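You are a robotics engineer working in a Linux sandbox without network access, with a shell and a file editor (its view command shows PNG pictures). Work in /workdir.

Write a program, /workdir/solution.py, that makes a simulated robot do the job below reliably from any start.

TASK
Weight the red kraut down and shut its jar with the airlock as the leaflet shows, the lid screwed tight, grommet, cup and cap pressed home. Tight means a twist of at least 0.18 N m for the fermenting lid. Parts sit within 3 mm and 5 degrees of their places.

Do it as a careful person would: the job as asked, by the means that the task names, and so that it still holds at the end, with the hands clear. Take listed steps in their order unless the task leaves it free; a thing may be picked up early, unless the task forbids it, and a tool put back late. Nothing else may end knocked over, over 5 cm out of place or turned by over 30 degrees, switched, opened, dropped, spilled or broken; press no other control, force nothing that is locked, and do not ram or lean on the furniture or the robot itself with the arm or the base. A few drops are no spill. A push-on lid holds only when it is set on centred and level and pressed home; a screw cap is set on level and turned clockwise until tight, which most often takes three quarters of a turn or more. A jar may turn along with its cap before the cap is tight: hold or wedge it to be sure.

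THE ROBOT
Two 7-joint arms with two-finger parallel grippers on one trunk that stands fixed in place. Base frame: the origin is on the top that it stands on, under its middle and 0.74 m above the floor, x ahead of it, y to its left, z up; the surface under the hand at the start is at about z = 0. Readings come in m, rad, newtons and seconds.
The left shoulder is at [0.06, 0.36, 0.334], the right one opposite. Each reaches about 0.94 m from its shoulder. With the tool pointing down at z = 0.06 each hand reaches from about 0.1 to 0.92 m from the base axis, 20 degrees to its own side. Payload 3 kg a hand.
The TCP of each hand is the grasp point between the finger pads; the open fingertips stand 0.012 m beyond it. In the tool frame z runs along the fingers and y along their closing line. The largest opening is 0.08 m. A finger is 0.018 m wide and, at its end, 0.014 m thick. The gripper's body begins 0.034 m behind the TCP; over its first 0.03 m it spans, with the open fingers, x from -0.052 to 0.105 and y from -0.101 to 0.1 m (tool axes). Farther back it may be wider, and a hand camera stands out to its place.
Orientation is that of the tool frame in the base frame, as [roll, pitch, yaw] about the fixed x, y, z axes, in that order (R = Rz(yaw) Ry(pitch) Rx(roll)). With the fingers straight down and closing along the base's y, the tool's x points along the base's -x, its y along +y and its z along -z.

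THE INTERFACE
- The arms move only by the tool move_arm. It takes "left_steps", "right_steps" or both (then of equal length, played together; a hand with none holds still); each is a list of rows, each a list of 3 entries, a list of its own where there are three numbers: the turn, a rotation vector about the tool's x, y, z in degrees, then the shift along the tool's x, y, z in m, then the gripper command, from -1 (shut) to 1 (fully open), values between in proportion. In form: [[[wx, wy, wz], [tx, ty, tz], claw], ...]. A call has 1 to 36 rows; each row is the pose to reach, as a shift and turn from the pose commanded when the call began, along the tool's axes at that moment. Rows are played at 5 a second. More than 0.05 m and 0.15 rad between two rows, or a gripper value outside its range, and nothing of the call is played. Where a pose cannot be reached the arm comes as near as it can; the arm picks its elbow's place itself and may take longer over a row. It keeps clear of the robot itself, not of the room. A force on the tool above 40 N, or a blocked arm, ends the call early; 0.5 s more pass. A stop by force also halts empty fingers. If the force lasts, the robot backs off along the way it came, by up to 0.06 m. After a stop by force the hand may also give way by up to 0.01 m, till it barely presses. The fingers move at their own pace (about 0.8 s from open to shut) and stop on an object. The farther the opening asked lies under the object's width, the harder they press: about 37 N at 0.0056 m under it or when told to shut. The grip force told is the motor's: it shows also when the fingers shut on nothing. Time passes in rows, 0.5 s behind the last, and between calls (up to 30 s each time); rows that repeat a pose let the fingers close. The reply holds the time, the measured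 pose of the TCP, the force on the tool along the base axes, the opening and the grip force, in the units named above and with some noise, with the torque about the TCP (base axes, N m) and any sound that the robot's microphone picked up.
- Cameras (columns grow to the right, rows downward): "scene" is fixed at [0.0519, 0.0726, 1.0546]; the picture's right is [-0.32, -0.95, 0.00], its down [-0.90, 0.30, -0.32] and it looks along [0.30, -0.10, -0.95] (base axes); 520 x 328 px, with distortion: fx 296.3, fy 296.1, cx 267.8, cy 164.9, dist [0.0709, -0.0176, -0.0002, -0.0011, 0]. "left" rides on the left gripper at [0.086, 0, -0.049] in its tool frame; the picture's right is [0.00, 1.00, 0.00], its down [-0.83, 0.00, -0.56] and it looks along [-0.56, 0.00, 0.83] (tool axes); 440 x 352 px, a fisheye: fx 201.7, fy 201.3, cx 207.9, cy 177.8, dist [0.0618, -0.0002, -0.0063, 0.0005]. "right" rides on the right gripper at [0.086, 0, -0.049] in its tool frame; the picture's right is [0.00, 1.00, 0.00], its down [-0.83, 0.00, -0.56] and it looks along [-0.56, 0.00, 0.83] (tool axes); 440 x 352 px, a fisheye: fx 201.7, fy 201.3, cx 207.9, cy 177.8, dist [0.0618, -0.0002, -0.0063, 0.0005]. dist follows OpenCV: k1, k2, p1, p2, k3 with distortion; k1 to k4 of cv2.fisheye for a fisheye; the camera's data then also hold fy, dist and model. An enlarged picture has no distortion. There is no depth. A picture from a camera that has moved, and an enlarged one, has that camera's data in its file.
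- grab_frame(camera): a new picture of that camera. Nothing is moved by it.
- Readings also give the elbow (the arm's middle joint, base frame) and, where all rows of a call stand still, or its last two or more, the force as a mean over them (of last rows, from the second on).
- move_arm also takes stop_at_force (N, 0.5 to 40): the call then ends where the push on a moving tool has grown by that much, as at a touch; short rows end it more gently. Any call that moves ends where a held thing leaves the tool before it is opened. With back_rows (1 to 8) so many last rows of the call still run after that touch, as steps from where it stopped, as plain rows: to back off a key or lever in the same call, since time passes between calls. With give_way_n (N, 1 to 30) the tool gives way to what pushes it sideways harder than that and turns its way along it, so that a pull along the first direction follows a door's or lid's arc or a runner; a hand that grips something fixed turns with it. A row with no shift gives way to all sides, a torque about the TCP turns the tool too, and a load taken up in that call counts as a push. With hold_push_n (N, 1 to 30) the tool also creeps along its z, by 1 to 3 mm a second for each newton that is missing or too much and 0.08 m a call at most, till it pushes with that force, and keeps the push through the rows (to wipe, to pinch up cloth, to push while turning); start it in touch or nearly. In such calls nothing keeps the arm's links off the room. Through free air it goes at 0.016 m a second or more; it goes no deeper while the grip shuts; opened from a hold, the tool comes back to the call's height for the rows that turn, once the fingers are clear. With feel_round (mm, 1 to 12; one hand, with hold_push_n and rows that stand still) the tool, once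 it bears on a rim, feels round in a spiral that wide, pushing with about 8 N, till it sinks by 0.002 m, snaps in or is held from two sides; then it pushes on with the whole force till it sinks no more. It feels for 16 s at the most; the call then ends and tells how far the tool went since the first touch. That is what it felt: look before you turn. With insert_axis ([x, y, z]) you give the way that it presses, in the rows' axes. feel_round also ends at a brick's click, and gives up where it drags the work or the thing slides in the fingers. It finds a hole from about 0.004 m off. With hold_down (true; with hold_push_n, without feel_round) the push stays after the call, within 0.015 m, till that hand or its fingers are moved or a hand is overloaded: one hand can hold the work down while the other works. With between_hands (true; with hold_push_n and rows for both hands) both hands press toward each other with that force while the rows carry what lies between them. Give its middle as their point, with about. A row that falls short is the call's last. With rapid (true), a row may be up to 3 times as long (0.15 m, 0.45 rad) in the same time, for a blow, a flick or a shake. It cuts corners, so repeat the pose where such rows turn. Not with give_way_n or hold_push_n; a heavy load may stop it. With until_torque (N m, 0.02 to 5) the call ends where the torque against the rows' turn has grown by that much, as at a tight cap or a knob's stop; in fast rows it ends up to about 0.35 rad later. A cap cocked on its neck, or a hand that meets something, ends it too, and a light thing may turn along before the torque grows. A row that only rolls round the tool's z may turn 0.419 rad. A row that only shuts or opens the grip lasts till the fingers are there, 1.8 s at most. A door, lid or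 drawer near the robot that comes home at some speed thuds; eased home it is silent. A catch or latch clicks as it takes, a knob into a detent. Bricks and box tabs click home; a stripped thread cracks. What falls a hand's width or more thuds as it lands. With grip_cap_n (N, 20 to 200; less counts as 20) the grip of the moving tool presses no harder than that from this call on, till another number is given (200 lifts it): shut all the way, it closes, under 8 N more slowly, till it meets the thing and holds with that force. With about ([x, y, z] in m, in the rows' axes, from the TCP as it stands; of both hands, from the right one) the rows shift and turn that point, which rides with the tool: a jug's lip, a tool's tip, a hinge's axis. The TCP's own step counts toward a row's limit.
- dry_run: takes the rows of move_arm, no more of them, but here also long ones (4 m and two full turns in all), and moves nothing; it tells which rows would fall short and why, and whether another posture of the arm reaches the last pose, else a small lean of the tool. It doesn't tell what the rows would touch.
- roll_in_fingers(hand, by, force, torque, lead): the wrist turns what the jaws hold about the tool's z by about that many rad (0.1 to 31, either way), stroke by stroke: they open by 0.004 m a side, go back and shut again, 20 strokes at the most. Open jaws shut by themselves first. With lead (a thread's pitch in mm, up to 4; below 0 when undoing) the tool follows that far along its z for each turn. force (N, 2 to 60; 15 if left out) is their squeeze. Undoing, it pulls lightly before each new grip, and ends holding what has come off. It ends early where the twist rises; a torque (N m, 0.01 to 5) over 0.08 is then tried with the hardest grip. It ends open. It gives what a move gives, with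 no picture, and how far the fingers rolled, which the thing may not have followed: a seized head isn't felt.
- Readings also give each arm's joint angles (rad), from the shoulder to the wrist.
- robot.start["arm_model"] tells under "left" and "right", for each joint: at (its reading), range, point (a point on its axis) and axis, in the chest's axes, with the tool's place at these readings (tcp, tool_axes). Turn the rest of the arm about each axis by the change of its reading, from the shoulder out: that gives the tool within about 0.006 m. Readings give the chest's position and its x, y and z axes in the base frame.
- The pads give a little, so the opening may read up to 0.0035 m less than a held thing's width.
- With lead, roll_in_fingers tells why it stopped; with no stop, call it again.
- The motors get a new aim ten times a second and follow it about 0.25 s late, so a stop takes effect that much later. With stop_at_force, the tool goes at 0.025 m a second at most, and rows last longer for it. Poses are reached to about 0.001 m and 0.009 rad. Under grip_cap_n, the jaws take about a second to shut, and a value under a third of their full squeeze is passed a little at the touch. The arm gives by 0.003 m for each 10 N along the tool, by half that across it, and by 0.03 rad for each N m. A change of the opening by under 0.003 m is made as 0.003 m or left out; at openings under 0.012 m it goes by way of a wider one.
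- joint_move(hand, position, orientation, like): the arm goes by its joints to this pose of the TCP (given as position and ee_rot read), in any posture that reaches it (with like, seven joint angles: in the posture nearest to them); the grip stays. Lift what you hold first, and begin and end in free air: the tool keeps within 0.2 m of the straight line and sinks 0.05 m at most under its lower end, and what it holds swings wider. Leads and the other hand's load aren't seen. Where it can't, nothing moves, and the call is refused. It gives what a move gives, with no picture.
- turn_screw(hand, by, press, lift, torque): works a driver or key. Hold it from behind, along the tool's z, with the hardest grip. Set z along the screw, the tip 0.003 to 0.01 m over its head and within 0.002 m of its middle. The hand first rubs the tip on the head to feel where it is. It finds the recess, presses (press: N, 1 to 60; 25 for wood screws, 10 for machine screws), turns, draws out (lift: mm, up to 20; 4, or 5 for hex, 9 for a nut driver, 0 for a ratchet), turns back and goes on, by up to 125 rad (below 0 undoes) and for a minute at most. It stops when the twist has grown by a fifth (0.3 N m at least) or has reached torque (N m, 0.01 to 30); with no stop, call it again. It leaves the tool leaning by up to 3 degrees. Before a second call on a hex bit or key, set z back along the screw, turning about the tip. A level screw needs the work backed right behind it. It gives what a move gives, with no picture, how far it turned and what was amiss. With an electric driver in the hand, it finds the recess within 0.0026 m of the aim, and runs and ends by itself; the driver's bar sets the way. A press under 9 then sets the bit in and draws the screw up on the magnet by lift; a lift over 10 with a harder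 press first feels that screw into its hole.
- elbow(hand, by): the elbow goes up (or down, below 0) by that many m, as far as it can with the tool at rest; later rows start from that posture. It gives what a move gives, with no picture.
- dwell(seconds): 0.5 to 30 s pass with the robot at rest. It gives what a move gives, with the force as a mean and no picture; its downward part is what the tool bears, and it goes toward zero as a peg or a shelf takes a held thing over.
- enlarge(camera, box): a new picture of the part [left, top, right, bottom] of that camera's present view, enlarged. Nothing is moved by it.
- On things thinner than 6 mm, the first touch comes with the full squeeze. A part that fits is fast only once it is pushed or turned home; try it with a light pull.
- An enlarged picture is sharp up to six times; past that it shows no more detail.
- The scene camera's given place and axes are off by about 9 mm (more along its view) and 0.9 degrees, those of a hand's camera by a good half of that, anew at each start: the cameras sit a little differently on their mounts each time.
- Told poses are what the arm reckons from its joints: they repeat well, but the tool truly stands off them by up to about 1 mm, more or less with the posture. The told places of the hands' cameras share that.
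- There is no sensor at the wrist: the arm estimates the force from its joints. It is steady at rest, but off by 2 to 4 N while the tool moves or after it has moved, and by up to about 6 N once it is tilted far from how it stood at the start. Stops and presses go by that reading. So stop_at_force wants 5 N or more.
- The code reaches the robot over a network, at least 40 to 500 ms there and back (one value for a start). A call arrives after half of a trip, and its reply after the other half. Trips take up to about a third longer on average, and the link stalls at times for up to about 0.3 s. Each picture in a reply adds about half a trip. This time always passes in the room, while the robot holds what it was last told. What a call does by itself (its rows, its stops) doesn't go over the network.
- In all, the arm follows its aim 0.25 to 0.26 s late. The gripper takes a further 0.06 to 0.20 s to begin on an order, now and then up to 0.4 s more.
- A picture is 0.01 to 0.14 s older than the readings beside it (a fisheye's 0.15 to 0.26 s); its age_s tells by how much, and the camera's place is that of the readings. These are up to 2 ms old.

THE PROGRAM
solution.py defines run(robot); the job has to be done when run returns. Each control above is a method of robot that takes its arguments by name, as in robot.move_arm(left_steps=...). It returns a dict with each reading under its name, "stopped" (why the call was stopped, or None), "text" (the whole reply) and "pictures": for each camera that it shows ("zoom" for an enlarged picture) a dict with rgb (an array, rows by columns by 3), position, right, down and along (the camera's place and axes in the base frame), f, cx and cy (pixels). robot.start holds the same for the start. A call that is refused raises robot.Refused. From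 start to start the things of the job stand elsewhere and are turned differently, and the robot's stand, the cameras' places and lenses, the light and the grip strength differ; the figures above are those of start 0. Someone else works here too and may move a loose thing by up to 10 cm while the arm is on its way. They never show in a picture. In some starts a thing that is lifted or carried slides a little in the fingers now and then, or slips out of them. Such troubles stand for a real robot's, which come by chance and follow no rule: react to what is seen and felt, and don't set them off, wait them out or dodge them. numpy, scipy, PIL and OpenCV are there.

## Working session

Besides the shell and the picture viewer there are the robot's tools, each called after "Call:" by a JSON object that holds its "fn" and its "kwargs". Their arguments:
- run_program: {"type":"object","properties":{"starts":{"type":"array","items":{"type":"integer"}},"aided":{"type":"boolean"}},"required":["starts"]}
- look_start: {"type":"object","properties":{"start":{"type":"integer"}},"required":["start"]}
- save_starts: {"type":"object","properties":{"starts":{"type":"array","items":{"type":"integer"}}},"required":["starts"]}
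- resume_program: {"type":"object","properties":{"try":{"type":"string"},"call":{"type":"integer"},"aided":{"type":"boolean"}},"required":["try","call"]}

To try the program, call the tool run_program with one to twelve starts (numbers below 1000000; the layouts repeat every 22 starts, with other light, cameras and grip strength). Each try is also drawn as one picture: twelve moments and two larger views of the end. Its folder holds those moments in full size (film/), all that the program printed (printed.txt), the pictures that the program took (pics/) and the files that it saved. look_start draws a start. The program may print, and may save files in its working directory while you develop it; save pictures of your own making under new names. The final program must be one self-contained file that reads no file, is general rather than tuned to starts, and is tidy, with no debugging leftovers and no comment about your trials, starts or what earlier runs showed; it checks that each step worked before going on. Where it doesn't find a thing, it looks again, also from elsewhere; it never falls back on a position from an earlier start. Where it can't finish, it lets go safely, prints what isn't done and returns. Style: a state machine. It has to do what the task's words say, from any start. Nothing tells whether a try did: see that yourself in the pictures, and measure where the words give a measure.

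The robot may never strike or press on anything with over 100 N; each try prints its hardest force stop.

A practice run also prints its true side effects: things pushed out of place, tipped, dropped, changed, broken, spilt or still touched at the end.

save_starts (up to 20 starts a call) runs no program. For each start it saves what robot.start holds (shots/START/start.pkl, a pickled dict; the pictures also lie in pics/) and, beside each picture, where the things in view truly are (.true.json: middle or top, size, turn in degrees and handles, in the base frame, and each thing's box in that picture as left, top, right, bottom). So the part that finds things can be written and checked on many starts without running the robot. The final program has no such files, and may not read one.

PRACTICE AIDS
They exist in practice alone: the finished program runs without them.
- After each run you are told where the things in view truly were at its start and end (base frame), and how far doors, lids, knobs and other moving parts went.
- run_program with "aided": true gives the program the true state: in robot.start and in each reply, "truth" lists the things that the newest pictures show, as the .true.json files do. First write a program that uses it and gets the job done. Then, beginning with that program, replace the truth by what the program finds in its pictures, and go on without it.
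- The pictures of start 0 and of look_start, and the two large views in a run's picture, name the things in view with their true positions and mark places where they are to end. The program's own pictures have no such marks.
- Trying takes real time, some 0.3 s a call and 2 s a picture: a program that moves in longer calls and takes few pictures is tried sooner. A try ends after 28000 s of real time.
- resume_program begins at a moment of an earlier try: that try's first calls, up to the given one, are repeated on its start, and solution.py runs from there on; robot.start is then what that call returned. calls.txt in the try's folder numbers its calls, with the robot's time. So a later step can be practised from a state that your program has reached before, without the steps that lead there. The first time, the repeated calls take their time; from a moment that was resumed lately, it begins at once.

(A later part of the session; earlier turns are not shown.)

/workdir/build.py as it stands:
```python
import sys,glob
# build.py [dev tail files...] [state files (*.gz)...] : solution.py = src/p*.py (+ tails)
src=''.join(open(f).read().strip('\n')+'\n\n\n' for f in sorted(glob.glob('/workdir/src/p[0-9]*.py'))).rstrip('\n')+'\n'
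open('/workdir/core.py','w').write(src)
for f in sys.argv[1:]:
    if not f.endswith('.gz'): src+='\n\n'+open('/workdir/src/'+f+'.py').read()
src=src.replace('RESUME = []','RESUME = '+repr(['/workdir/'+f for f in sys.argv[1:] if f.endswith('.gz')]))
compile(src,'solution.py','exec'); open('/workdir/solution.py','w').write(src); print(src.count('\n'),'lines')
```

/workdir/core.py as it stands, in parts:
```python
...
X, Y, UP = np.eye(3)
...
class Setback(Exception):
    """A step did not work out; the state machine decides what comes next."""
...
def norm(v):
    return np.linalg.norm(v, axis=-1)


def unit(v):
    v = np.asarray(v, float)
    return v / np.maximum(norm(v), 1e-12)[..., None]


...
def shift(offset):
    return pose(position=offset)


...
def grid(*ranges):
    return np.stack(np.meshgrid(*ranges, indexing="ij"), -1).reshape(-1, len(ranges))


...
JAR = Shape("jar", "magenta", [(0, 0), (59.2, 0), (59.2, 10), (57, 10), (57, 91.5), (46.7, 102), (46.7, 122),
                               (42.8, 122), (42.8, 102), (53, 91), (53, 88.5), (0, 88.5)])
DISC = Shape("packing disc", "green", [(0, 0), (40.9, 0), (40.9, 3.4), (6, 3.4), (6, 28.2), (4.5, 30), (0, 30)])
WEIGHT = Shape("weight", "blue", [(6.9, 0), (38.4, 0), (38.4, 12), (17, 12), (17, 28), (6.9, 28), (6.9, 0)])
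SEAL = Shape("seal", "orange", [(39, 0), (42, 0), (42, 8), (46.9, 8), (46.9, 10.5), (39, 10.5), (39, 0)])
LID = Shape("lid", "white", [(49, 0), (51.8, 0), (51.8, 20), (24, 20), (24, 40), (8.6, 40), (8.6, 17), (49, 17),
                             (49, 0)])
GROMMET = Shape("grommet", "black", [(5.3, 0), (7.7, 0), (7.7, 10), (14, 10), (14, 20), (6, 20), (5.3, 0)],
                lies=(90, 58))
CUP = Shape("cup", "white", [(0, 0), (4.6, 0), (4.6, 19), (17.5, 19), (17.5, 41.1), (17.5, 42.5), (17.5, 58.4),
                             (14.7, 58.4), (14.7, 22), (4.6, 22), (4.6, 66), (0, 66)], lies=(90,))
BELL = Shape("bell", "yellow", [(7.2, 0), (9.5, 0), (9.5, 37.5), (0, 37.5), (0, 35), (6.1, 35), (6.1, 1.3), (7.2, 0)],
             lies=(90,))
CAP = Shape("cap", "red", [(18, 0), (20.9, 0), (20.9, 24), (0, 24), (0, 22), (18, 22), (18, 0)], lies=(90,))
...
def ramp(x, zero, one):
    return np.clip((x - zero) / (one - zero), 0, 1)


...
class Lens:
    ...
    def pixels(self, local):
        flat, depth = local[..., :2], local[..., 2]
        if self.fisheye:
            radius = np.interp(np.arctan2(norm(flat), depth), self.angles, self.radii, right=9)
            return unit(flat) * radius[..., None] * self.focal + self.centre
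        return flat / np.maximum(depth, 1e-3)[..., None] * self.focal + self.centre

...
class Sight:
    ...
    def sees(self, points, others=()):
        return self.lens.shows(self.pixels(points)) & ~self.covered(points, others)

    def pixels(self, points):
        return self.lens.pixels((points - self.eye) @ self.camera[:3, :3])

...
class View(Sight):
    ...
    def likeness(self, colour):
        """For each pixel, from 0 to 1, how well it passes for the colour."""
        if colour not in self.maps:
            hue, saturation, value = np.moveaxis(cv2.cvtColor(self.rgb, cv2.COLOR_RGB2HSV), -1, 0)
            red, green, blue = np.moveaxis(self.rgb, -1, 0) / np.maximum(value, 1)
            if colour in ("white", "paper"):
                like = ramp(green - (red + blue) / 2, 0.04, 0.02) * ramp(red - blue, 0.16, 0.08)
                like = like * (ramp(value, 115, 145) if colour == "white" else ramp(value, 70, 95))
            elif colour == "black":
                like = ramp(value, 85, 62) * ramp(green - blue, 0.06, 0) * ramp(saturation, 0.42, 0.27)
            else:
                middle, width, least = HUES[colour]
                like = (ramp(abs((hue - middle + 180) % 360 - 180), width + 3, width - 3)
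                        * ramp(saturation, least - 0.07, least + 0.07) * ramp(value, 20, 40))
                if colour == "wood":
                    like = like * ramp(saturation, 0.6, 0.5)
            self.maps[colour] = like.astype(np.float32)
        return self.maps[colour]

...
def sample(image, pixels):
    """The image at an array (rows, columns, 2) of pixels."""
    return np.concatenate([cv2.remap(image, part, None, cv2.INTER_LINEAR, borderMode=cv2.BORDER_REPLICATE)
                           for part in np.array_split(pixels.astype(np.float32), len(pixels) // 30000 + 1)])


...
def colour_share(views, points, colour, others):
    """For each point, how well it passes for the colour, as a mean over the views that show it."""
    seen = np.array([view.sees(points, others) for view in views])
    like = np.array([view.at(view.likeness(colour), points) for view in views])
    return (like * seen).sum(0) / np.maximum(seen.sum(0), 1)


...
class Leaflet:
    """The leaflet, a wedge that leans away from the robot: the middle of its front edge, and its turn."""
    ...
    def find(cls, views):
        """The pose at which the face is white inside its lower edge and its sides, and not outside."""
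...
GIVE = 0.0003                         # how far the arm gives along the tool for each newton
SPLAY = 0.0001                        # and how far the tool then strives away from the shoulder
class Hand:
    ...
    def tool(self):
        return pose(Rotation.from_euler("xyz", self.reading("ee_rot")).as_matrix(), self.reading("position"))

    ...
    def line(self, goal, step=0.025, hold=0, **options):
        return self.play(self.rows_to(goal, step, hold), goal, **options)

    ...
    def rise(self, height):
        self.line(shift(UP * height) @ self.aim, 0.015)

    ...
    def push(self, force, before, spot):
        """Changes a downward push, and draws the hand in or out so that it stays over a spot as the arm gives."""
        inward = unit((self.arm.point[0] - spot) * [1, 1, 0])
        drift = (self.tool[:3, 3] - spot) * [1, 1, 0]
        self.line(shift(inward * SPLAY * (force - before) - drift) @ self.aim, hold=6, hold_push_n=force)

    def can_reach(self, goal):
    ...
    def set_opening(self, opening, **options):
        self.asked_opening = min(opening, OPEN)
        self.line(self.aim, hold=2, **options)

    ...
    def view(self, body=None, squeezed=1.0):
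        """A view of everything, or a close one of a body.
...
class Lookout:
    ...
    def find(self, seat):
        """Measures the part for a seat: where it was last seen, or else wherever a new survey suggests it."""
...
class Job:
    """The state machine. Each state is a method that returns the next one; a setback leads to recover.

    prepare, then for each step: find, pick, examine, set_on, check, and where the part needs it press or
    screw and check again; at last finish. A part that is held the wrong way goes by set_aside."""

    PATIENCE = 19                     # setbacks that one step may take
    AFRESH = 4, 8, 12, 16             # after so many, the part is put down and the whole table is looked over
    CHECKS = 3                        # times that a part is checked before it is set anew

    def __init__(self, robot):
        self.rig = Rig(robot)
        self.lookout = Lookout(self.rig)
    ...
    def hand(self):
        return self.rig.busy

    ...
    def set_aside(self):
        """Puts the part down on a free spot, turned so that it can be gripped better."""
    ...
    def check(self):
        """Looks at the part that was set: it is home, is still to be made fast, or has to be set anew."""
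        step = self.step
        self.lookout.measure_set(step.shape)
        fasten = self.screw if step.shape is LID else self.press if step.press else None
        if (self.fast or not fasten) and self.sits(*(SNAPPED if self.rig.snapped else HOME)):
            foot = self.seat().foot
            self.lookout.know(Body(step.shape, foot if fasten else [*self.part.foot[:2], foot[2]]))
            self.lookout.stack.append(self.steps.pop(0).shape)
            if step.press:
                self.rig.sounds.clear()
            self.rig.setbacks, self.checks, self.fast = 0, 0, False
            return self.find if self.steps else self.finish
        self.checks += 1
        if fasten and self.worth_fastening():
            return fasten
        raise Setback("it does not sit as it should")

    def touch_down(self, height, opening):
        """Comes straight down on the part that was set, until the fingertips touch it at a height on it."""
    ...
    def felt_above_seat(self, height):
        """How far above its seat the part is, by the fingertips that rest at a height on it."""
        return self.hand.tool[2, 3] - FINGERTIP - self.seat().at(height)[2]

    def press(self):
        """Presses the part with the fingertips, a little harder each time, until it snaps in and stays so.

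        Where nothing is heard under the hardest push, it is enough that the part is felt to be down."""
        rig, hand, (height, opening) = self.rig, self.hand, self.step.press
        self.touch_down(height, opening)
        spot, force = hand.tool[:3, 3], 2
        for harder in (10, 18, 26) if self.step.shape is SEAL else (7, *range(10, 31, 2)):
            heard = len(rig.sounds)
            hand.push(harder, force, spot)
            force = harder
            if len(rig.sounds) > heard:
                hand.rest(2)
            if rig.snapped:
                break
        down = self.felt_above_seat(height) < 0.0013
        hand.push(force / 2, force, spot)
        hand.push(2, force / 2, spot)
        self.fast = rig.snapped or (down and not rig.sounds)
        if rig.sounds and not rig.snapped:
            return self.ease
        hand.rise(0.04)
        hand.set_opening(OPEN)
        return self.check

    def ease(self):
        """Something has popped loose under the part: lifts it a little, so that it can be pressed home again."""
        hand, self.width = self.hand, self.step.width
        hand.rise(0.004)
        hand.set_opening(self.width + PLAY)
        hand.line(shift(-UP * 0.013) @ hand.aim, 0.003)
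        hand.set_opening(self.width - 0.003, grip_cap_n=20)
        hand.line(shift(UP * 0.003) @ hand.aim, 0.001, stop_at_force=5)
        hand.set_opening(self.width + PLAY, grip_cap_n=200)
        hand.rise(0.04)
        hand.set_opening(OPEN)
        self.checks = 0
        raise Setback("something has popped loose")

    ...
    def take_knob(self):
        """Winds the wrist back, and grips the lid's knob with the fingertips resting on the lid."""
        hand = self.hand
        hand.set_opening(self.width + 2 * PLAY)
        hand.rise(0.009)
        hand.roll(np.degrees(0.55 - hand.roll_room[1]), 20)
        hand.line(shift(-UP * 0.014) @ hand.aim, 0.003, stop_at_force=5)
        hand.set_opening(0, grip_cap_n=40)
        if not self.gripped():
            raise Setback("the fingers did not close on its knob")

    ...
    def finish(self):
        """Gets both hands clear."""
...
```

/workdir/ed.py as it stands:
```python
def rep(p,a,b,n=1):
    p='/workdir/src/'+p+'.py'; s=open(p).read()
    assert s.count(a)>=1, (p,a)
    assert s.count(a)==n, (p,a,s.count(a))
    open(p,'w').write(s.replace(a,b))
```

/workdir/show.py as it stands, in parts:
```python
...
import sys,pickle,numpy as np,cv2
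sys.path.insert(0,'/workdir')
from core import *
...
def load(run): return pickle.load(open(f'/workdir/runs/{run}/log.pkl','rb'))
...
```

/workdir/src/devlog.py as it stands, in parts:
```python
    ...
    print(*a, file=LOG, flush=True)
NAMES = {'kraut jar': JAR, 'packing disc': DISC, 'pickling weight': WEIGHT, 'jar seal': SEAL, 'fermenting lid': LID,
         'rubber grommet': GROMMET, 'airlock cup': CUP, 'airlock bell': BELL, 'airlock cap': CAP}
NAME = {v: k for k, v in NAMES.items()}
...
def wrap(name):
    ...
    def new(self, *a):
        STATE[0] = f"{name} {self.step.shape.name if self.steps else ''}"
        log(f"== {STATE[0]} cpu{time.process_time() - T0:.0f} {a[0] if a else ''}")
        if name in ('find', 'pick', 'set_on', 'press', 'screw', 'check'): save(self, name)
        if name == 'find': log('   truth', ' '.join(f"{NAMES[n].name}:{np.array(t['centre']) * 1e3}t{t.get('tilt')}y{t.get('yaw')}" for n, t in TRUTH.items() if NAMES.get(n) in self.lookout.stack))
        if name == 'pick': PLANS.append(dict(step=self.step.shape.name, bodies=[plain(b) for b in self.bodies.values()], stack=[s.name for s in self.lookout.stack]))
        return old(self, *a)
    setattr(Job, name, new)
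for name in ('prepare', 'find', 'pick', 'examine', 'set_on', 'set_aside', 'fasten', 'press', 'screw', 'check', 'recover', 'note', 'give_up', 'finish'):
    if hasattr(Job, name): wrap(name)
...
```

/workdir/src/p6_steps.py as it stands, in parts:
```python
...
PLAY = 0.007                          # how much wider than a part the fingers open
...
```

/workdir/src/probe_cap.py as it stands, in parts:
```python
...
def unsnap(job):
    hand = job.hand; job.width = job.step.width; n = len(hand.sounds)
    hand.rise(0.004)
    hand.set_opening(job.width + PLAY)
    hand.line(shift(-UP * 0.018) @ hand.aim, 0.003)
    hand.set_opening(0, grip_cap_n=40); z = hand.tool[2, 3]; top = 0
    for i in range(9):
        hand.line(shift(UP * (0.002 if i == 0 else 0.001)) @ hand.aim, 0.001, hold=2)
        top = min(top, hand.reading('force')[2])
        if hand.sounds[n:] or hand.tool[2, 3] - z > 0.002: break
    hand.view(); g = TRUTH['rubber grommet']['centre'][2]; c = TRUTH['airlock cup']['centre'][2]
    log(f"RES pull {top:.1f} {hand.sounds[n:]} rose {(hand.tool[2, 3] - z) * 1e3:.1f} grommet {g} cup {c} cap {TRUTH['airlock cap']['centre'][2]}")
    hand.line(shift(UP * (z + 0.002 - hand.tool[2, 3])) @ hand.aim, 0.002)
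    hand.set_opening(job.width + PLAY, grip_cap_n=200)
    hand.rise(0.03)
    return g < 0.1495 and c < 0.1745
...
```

```bash
cd /workdir && cat > /tmp/ev.py <<'E'
import sys,pickle; sys.path.insert(0,'/workdir')
from show import *
import core
S=pickle.load(open('/tmp/surveys.pkl','rb'))
def maps(v):
    hue,sat,val=np.moveaxis(cv2.cvtColor(v.rgb,cv2.COLOR_RGB2HSV),-1,0); r,g,b=np.moveaxis(v.rgb,-1,0)/np.maximum(val,1)
    dark=ramp(val,85,62); s=ramp(sat,.42,.27)
    return [dark*s*ramp(g-b,.06,0), dark*s*ramp(g-b,.14,.06), dark*s*ramp(g-(r+b)/2,.09,.04), dark*s*ramp(g-(r+b)/2,.07,.03)*ramp(g-b,.17,.1), dark*s*np.maximum(ramp(g-b,.06,0),ramp(g-(r+b)/2,.05,.025)*ramp(g-b,.15,.1))]
def score(views,others):
    step=.003; xs,ys=np.arange(.06,.7,step),np.arange(-.65,.65,step); pts=grid(xs,ys,[.025]); shape=GROMMET
    radius=norm(grid(*[np.arange(-30,31)*step]*2)).reshape(61,61); k=0
    for sign,ring in ((1,radius<shape.radius),(-1,abs(radius-shape.reach-.009)<.005)): k=k+sign*ring/ring.sum()
    seen=np.array([v.sees(pts,others) for v in views]); px=[v.pixels(pts)[:,None] for v in views]; M=[maps(v) for v in views]; out=[]
    for j in range(len(M[0])):
        like=np.array([sample(m[j].astype(np.float32),p)[:,0] for m,p in zip(M,px)])
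        mean=((like*seen).sum(0)/np.maximum(seen.sum(0),1)).reshape(len(xs),len(ys))
        out.append(cv2.filter2D(mean,-1,k,borderType=cv2.BORDER_CONSTANT).ravel())
    return pts,out
R=[]
for run,L,truth in S:
    views=[view(L,i) for i in (1,2,3,5,6,7)]; g=np.array(truth['rubber grommet']['centre'])
    pts,sc=score(views,[Leaflet.find(views)]); near=norm((pts-g)[:,:2])<.025; row=[]
    for s in sc:
        t=s[near].max(); s=s.copy(); s[norm((pts-g)[:,:2])<.04]=0; f=s.max(); p=pts[s.argmax()]; rank=0
        while s.max()>t and rank<9: rank+=1; s[norm(pts-pts[s.argmax()])<.025]=0
        row.append((t,f,rank))
    R.append(row); print(run,' | '.join(f'{t:.2f} {f:.2f} r{k}' for t,f,k in row),p[:2].round(2),flush=True)
R=np.array(R); print(R.mean(0).round(2)); print(R[:,:,0].min(0))
E
python3 build.py devlog >/dev/null; python3 /tmp/ev.py
```

```text
025_start0 0.46 0.18 r0 | 0.64 0.44 r0 | 0.54 0.35 r0 | 0.47 0.17 r0 | 0.47 0.18 r0 [ 0.32 -0.47]
025_start1 0.43 0.26 r0 | 0.63 0.49 r0 | 0.77 0.29 r0 | 0.70 0.17 r0 | 0.69 0.25 r0 [ 0.38 -0.55]
025_start14 0.45 0.21 r0 | 0.66 0.49 r0 | 0.78 0.24 r0 | 0.69 0.18 r0 | 0.66 0.25 r0 [ 0.35 -0.63]
025_start17 0.55 0.49 r0 | 0.56 0.59 r2 | 0.49 0.31 r0 | 0.43 0.29 r0 | 0.55 0.49 r0 [ 0.35 -0.51]
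025_start3 0.69 0.55 r0 | 0.82 0.63 r0 | 0.87 0.47 r0 | 0.86 0.43 r0 | 0.85 0.55 r0 [ 0.35 -0.51]
025_start5 0.65 0.38 r0 | 0.66 0.60 r0 | 0.62 0.36 r0 | 0.54 0.23 r0 | 0.66 0.38 r0 [ 0.34 -0.49]
025_start6 0.48 0.40 r0 | 0.64 0.64 r0 | 0.80 0.40 r0 | 0.72 0.27 r0 | 0.70 0.40 r0 [ 0.3  -0.55]
025_start9 0.28 0.21 r0 | 0.68 0.32 r0 | 0.80 0.69 r0 | 0.70 0.36 r0 | 0.65 0.23 r0 [0.68 0.37]
026_start0 0.43 0.20 r0 | 0.65 0.45 r0 | 0.52 0.30 r0 | 0.45 0.16 r0 | 0.45 0.20 r0 [ 0.32 -0.47]
026_start1 0.45 0.27 r0 | 0.65 0.53 r0 | 0.77 0.29 r0 | 0.71 0.18 r0 | 0.70 0.27 r0 [ 0.38 -0.55]
026_start10 0.66 0.40 r0 | 0.68 0.58 r0 | 0.69 0.33 r0 | 0.68 0.26 r0 | 0.69 0.40 r0 [ 0.35 -0.51]
026_start11 0.49 0.31 r0 | 0.67 0.54 r0 | 0.81 0.37 r0 | 0.73 0.26 r0 | 0.72 0.30 r0 [ 0.37 -0.55]
026_start12 0.48 0.18 r0 | 0.66 0.44 r0 | 0.84 0.32 r0 | 0.73 0.20 r0 | 0.70 0.18 r0 [ 0.35 -0.49]
026_start14 0.43 0.20 r0 | 0.65 0.44 r0 | 0.77 0.27 r0 | 0.67 0.16 r0 | 0.63 0.20 r0 [ 0.31 -0.55]
026_start17 0.55 0.42 r0 | 0.56 0.58 r1 | 0.49 0.31 r0 | 0.43 0.28 r0 | 0.55 0.42 r0 [ 0.32 -0.46]
026_start2 0.50 0.36 r0 | 0.50 0.61 r1 | 0.50 0.34 r0 | 0.50 0.14 r0 | 0.57 0.36 r0 [ 0.37 -0.54]
026_start3 0.69 0.50 r0 | 0.81 0.64 r0 | 0.87 0.47 r0 | 0.85 0.39 r0 | 0.85 0.50 r0 [ 0.35 -0.51]
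026_start4 0.49 0.25 r0 | 0.70 0.47 r0 | 0.85 0.59 r0 | 0.76 0.20 r0 | 0.74 0.25 r0 [ 0.33 -0.48]
026_start7 0.55 0.40 r0 | 0.71 0.62 r0 | 0.81 0.25 r0 | 0.74 0.17 r0 | 0.73 0.40 r0 [ 0.38 -0.55]
026_start8 0.54 0.29 r0 | 0.68 0.56 r0 | 0.78 0.39 r0 | 0.72 0.28 r0 | 0.70 0.29 r0 [ 0.34 -0.48]
027_start13 0.65 0.46 r0 | 0.78 0.70 r0 | 0.85 0.68 r0 | 0.82 0.64 r0 | 0.81 0.55 r0 [0.69 0.24]
027_start15 0.42 0.27 r0 | 0.54 0.47 r0 | 0.78 0.28 r0 | 0.71 0.19 r0 | 0.68 0.27 r0 [ 0.32 -0.47]
027_start16 0.60 0.24 r0 | 0.73 0.47 r0 | 0.79 0.37 r0 | 0.74 0.33 r0 | 0.72 0.30 r0 [ 0.35 -0.63]
027_start18 0.52 0.25 r0 | 0.67 0.52 r0 | 0.73 0.34 r0 | 0.71 0.27 r0 | 0.70 0.24 r0 [ 0.32 -0.47]
027_start19 0.47 0.27 r0 | 0.61 0.53 r0 | 0.80 0.43 r0 | 0.74 0.19 r0 | 0.72 0.27 r0 [ 0.33 -0.48]
027_start22 0.57 0.32 r0 | 0.59 0.52 r0 | 0.52 0.41 r0 | 0.47 0.31 r0 | 0.57 0.31 r0 [ 0.37 -0.55]
027_start23 0.22 0.17 r0 | 0.53 0.32 r0 | 0.72 0.22 r0 | 0.63 0.16 r0 | 0.61 0.16 r0 [ 0.37 -0.55]
027_start39 0.51 0.22 r0 | 0.57 0.45 r0 | 0.43 0.17 r0 | 0.36 0.14 r0 | 0.51 0.22 r0 [ 0.33 -0.48]
030_start24 0.48 0.24 r0 | 0.50 0.53 r1 | 0.57 0.33 r0 | 0.55 0.23 r0 | 0.56 0.24 r0 [ 0.33 -0.48]
030_start25 0.47 0.21 r0 | 0.64 0.50 r0 | 0.81 0.19 r0 | 0.71 0.14 r0 | 0.69 0.21 r0 [ 0.33 -0.49]
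030_start27 0.56 0.34 r0 | 0.71 0.52 r0 | 0.60 0.41 r0 | 0.53 0.28 r0 | 0.60 0.34 r0 [ 0.38 -0.55]
030_start28 0.27 0.23 r0 | 0.49 0.46 r0 | 0.70 0.41 r0 | 0.59 0.32 r0 | 0.57 0.29 r0 [ 0.35 -0.63]
030_start29 0.60 0.37 r0 | 0.71 0.57 r0 | 0.79 0.27 r0 | 0.75 0.20 r0 | 0.74 0.37 r0 [0.16 0.23]
030_start31 0.75 0.39 r0 | 0.84 0.53 r0 | 0.87 0.24 r0 | 0.85 0.18 r0 | 0.85 0.38 r0 [ 0.38 -0.55]
030_start34 0.49 0.21 r0 | 0.66 0.44 r0 | 0.79 0.19 r0 | 0.71 0.14 r0 | 0.70 0.21 r0 [ 0.33 -0.43]
030_start36 0.51 0.26 r0 | 0.64 0.47 r0 | 0.73 0.53 r0 | 0.68 0.35 r0 | 0.67 0.30 r0 [ 0.64 -0.01]
043_start44 0.53 0.32 r0 | 0.56 0.51 r0 | 0.37 0.46 r3 | 0.31 0.28 r0 | 0.53 0.32 r0 [ 0.33 -0.47]
043_start49 0.08 0.17 r6 | 0.56 0.30 r0 | 0.59 0.18 r0 | 0.47 0.14 r0 | 0.38 0.17 r0 [ 0.34 -0.52]
043_start50 0.59 0.42 r0 | 0.70 0.59 r0 | 0.78 0.49 r0 | 0.75 0.33 r0 | 0.73 0.42 r0 [ 0.3  -0.55]
043_start51 0.58 0.31 r0 | 0.73 0.63 r0 | 0.85 0.31 r0 | 0.75 0.17 r0 | 0.75 0.30 r0 [ 0.38 -0.55]
043_start56 0.63 0.43 r0 | 0.78 0.62 r0 | 0.85 0.63 r0 | 0.83 0.49 r0 | 0.82 0.42 r0 [ 0.35 -0.46]
043_start58 0.68 0.43 r0 | 0.79 0.63 r0 | 0.84 0.70 r0 | 0.82 0.51 r0 | 0.81 0.43 r0 [ 0.3  -0.55]
[[0.51 0.31 0.14]
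 [0.65 0.52 0.12]
 [0.72 0.37 0.07]
 [0.66 0.26 0.  ]
 [0.67 0.31 0.  ]]
[0.08345631 0.49233427 0.37320479 0.3064409  0.3825361 ]
```

```bash
cd /workdir && python3 - <<'E'
from ed import rep
rep('p2a_view','''            if colour in ("white", "paper"):
                like = ramp(green - (red + blue) / 2, 0.04, 0.02) * ramp(red - blue, 0.16, 0.08)''','''            greenish = green - (red + blue) / 2
            if colour in ("white", "paper"):
                like = ramp(greenish, 0.04, 0.02) * ramp(red - blue, 0.16, 0.08)''')
rep('p2a_view','''                like = ramp(value, 85, 62) * ramp(green - blue, 0.06, 0) * ramp(saturation, 0.42, 0.27)''','''                cool, warm = ramp(green - blue, 0.06, 0), ramp(greenish, 0.05, 0.025) * ramp(green - blue, 0.15, 0.1)
                like = np.maximum(cool, warm) * ramp(value, 85, 62) * ramp(saturation, 0.42, 0.27)''')
rep('p4_hand','''        self.line(shift(inward * SPLAY * (force - before) - drift) @ self.aim, hold=6, hold_push_n=force)
''','''        goal = shift(inward * SPLAY * (force - before) - drift) @ self.aim
        if self.line(goal, hold=6, hold_push_n=force)["stopped"]:
            raise Setback("the push was stopped")

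    def relax(self, force):
        """Takes a downward push off again without dragging what it bore on, and ends just above that."""
        inward = unit((self.arm.point[0] - self.tool[:3, 3]) * [1, 1, 0])
        self.line(shift((UP * GIVE - inward * SPLAY) * force + UP * 0.002) @ self.aim, 0.001)
        self.aim = self.tool
''')
rep('p7_job','''    def press(self):
''','''    def bed(self):
        """Pushes the seal down into the jar's mouth, very slowly because the glass stops it hard."""
        hand, (height, opening) = self.hand, self.step.press
        self.touch_down(height, opening)
        hand.line(shift(-UP * 0.018) @ hand.aim, 0.0005, stop_at_force=30)
        self.fast = abs(self.felt_above_seat(height)) < 0.0015
        hand.rise(0.05)
        return self.check

    def press(self):
''')
rep('p7_job','''        for harder in (10, 18, 26) if self.step.shape is SEAL else (7, *range(10, 31, 2)):''','''        for harder in (7, *range(10, 31, 2)):''')
rep('p7_job','''        hand.push(force / 2, force, spot)
        hand.push(2, force / 2, spot)
''','''        hand.relax(force)
''')
rep('p7_job','''        hand.rise(0.004)
        hand.set_opening(self.width + PLAY)
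        hand.line(shift(-UP * 0.013) @ hand.aim, 0.003)''','''        hand.rise(0.002)
        hand.set_opening(self.width + PLAY)
        hand.line(shift(-UP * 0.013) @ hand.aim, 0.003)''')
rep('p7_job','''        fasten = self.screw if step.shape is LID else self.press if step.press else None''','''        fasten = {SEAL: self.bed, LID: self.screw}.get(step.shape, step.press and self.press)''')
rep('p7_job','''        hand.line(shift(-UP * 0.014) @ hand.aim, 0.003, stop_at_force=5)''','''        hand.line(shift(-UP * 0.014) @ hand.aim, 0.002, stop_at_force=5)''')
rep('p7_job','''    prepare, then for each step: find, pick, examine, set_on, check, and where the part needs it press or
    screw and check again; at last finish. A part that is held the wrong way goes by set_aside."""''','''    prepare, then for each step: find, pick, examine, set_on, check, and where the part needs it bed, screw or
    press and check again; at last finish. A part that is held the wrong way goes by set_aside, and one under
    which something pops loose by ease."""''')
E
sed -i "s/'fasten', 'press'/'bed', 'ease', 'press'/; s/'set_on', 'press', 'screw', 'check'): save/'set_on', 'bed', 'press', 'screw', 'check'): save/" src/devlog.py; cat src/p6_steps.py | sed -n 1,97p; python3 build.py devlog; cat > /tmp/ev2.py <<'E'
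import sys,pickle; sys.path.insert(0,'/workdir')
from show import *
S=pickle.load(open('/tmp/surveys.pkl','rb'))
NAMES = {'kraut jar': JAR, 'packing disc': DISC, 'pickling weight': WEIGHT, 'jar seal': SEAL, 'fermenting lid': LID,'rubber grommet': GROMMET, 'airlock cup': CUP, 'airlock bell': BELL, 'airlock cap': CAP}
def score(shape,views,others):
    step=.003; xs,ys=np.arange(.06,.7,step),np.arange(-.65,.65,step); points=grid(xs,ys,[.11 if shape is JAR else .025])
    inner, outer = {JAR: (0, 0.04), SEAL: (0.038, 0.048)}.get(shape, (0, shape.radius))
    beyond = outer + 0.006 if shape in (JAR, SEAL) else shape.reach + 0.004
    radius = norm(grid(*[np.arange(-30, 31) * step] * 2)).reshape(61, 61); kernel = 0
    for sign, ring in ((1, (radius >= inner) & (radius < outer)), (-1, abs(radius - beyond - 0.005) < 0.005),(-0.5, radius < inner - 0.008)):
        kernel = kernel + sign * ring / max(ring.sum(), 1)
    mean = colour_share(views, points, shape.colour, others).reshape(len(xs), len(ys))
    return points,cv2.filter2D(mean, -1, kernel, borderType=cv2.BORDER_CONSTANT).ravel()
R={n:[] for n in NAMES}
for run,L,truth in S[17:]:
    views=[view(L,i) for i in (1,2,3,5,6,7)]; lf=Leaflet.find(views)
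    for n,shape in NAMES.items():
        if n not in truth: continue
        g=np.array(truth[n]['centre']); pts,s=score(shape,views,[lf]); d=norm((pts-g)[:,:2]); t=s[d<.025].max(); s[d<.05]=0
        R[n].append((round(float(t),2),round(float(s.max()),2),run[4:]))
for n in R: print(n,'lowest',sorted(R[n])[:3],'worst margin',sorted(R[n],key=lambda r:r[0]-r[1])[:2])
E
python3 /tmp/ev2.py
```

```text
# ---------------------------------------------------------------- the leaflet's steps

PAD_MIDDLE, PAD_HALF = 0.003, 0.008   # where a pad's middle is along the tool, and half its size
LID_TOP, PITCH = 0.02, 0.004          # height of the lid round its knob, and its thread's pitch
TWIST = 0.27                          # N m at which the lid is taken as tight; the task asks for 0.18
HOME = 0.0026, 0.0024, 4              # how far aside, above and askew (degrees) a finished part may measure
SNAPPED = 0.004, 0.004, 7             # the same for one that was heard to snap home
PLAY = 0.007                          # how much wider than a part the fingers open


class Step:
    """One part of the leaflet: where it goes, how it is held and how it is made fast.

    Its foot belongs seat above its base's foot. Each of its grips is two heights that the pads come between,
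    and its width there. The fingers close aside off its axis, with a force of squeeze or, if it is soft,
    squashing it by squash. It may be let go up to drop above its seat, and may rest up to proud above that,
    askew by so many degrees, until it is made fast. press tells at what height on it the fingertips press,
    and how far apart. The lengths are given in millimetres."""

    def __init__(self, shape, base, seat, grips, aside=0, squeeze=20, squash=0, drop=0, proud=3, askew=10, press=()):
        self.shape, self.base, self.squeeze, self.askew = shape, base, squeeze, askew
        self.seat, self.aside, self.squash, self.drop, self.proud = MM * np.array([seat, aside, squash, drop, proud])
        self.grips, self.press = MM * np.array(grips), [MM * length for length in press]
        self.width = self.grips[0, 2]

    def holds(self):
        """Ways to hold the part: tool poses in its frame, with their leans, widths and costs."""
        for low, high, width in self.grips:
            lean, out, height, side = grid(np.arange(-176, 180, 8), [0, 0.003, 0.006],
                                           spaced(low - 0.003, high + 0.003, max((high - low) / 12, 0.0015)),
                                           [1, -1] if self.aside else [0]).T
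            pad = np.c_[out * np.sign(lean), side * self.aside, height]
            tools = pose(pointing_down(0, lean), pad) @ shift(-UP * PAD_MIDDLE)
            line = carry(inverse(tools), np.outer(spaced(low, high, MM), UP))[..., ::2] - [0, PAD_MIDDLE]
            touch = (abs(line) < PAD_HALF).all(-1).sum(1) * MM
            costs = 3 * (1 - np.minimum(touch / min(high - low, 2 * PAD_HALF), 1)) + 100 * out
            costs += 15 * abs(height - (low + high) / 2)
            for i in np.flatnonzero((touch > 0.0055) & ((out == 0) | (abs(lean) > 20))):
                yield tools[i], lean[i], width, costs[i]
        if self.shape.radius < OPEN / 2:
            radius, height = self.shape.profile.T
            end = min(radius[height == 0].max(), radius[height == self.shape.height].max())
            endways = pose(turn(X, np.pi / 2), UP * self.shape.height / 2)
            for out in np.arange(0, end + 0.003, 0.002):
                yield endways @ shift(-UP * (PAD_MIDDLE + out)), 180, self.shape.height, 3 + 200 * out

    def let_go_height(self, hold, stack):
        """How far above its seat a part so held can be let go, given points of the stack round the seat."""
        if abs(hold[2, 1]) < 0.2 and -28 < np.degrees(np.arctan2(hold[2, 0], -hold[2, 2])) < 95:
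            for height in spaced(0, self.drop, 0.002):
                if min(gripper_gap(shift(UP * height) @ hold, self.width + play, stack) for play in (0, PLAY)) > 0.001:
                    return height
        return None

    def grasps(self, body, stack, things, ground):
        """Tool poses, widths and costs to take the part as it lies; dear ones serve only to set it aside."""
        holds, leans, widths, costs = map(np.array, zip(*self.holds()))
        tools = body.frame @ pose(turn(UP, np.radians(np.arange(0, 360, 10))))[:, None] @ holds
        steep = tools[..., 2, 2] < -0.6
        for i in np.flatnonzero(steep.any(0)):
            height = self.let_go_height(holds[i], stack) if widths[i] == self.width else None
            if gripper_gap(holds[i], widths[i] + PLAY, self.shape.points) < 0.001:
                steep[:, i] = False
            elif height is None:
                costs[i] += 20 + abs((leans[i] + 169) % 360 - 180) / (2 if body.tilt > 135 else 60)
            else:
                costs[i] += abs(leans[i]) / 15 + 250 * height
        things = things[norm(things - body.middle) < 0.25]
        edges = {width: gripper_edges(width + PLAY) for width in set(widths)}
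        found, blocked = {}, {}
        for i, spin in sorted(zip(*np.nonzero(steep.T)), key=lambda pair: costs[pair[0]]):
            tool, kind = tools[spin, i], (spin, leans[i], holds[i, 1, 3] > 0.03)
            if kind in found or any(norm(tool[:3, 3] - place) < depth for place, depth in blocked.get(kind, ())):
                continue
            gap = 0.02 if ground.gap(carry(tool, edges[widths[i]])) > 0.0018 else 0
            for back in (0, 0.02, 0.045):
                if gap > 0.001:
                    gap = min(gap, gripper_gap(tool @ shift(-UP * back), widths[i] + PLAY, things))
            if gap > 0.001:
                found[kind] = tool, widths[i], costs[i] + 0.006 / gap
            else:
                blocked.setdefault(kind, []).append((tool[:3, 3], 0.001 - gap))
        if not found:
            raise Setback("there is no room to grip it")
        return map(np.array, zip(*found.values()))


STEPS = (
    Step(DISC, JAR, 88.5, [(3.4, 28, 12)], squeeze=35, askew=4),
    Step(WEIGHT, DISC, 3.4, [(12, 28, 34)], squeeze=40, askew=4),
    Step(SEAL, JAR, 114, [(0, 10.5, 7.9)], aside=43, drop=8, proud=9, press=(10.5, 80)),
    Step(LID, JAR, 109, [(20, 40, 48)], squeeze=35, proud=9, askew=4),
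    Step(GROMMET, LID, 30, [(10, 20, 28), (0, 10, 15.4)], squash=3.5, drop=4, proud=5, press=(20, 12)),
    Step(CUP, GROMMET, 1.8, [(19, 58, 35)], drop=6, proud=6, press=(58.4, 20)),
    Step(BELL, LID, 62.8, [(0, 37.5, 19)], drop=14),
    Step(CAP, LID, 82.8, [(0, 24, 41.8)], proud=5, press=(24, 16)),
)
2083 lines
kraut jar lowest [(0.54, 0.02, 'start49'), (0.54, 0.07, 'start19'), (0.55, 0.06, 'start27')] worst margin [(0.54, 0.07, 'start19'), (0.57, 0.08, 'start34')]
packing disc lowest [(0.7, 0.05, 'start39'), (0.72, 0.03, 'start18'), (0.75, 0.05, 'start34')] worst margin [(0.7, 0.05, 'start39'), (0.77, 0.09, 'start25')]
pickling weight lowest [(0.51, 0.39, 'start23'), (0.64, 0.41, 'start22'), (0.69, 0.41, 'start24')] worst margin [(0.51, 0.39, 'start23'), (0.75, 0.59, 'start16')]
jar seal lowest [(0.45, 0.06, 'start50'), (0.46, 0.06, 'start23'), (0.49, 0.07, 'start29')] worst margin [(0.45, 0.06, 'start50'), (0.46, 0.06, 'start23')]
fermenting lid lowest [(0.77, 0.53, 'start36'), (0.79, 0.57, 'start58'), (0.84, 0.53, 'start19')] worst margin [(0.79, 0.57, 'start58'), (0.77, 0.53, 'start36')]
rubber grommet lowest [(0.38, 0.17, 'start49'), (0.51, 0.22, 'start39'), (0.53, 0.32, 'start44')] worst margin [(0.38, 0.17, 'start49'), (0.53, 0.32, 'start44')]
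airlock cup lowest [(0.64, 0.76, 'start31'), (0.7, 0.83, 'start36'), (0.76, 0.81, 'start13')] worst margin [(0.7, 0.83, 'start36'), (0.64, 0.76, 'start31')]
airlock bell lowest [(0.34, 0.01, 'start50'), (0.47, 0.02, 'start28'), (0.56, 0.17, 'start24')] worst margin [(0.61, 0.28, 'start49'), (0.34, 0.01, 'start50')]
airlock cap lowest [(0.77, 0.0, 'start16'), (0.78, 0.0, 'start50'), (0.8, 0.0, 'start29')] worst margin [(0.77, 0.0, 'start16'), (0.78, 0.0, 'start50')]
```

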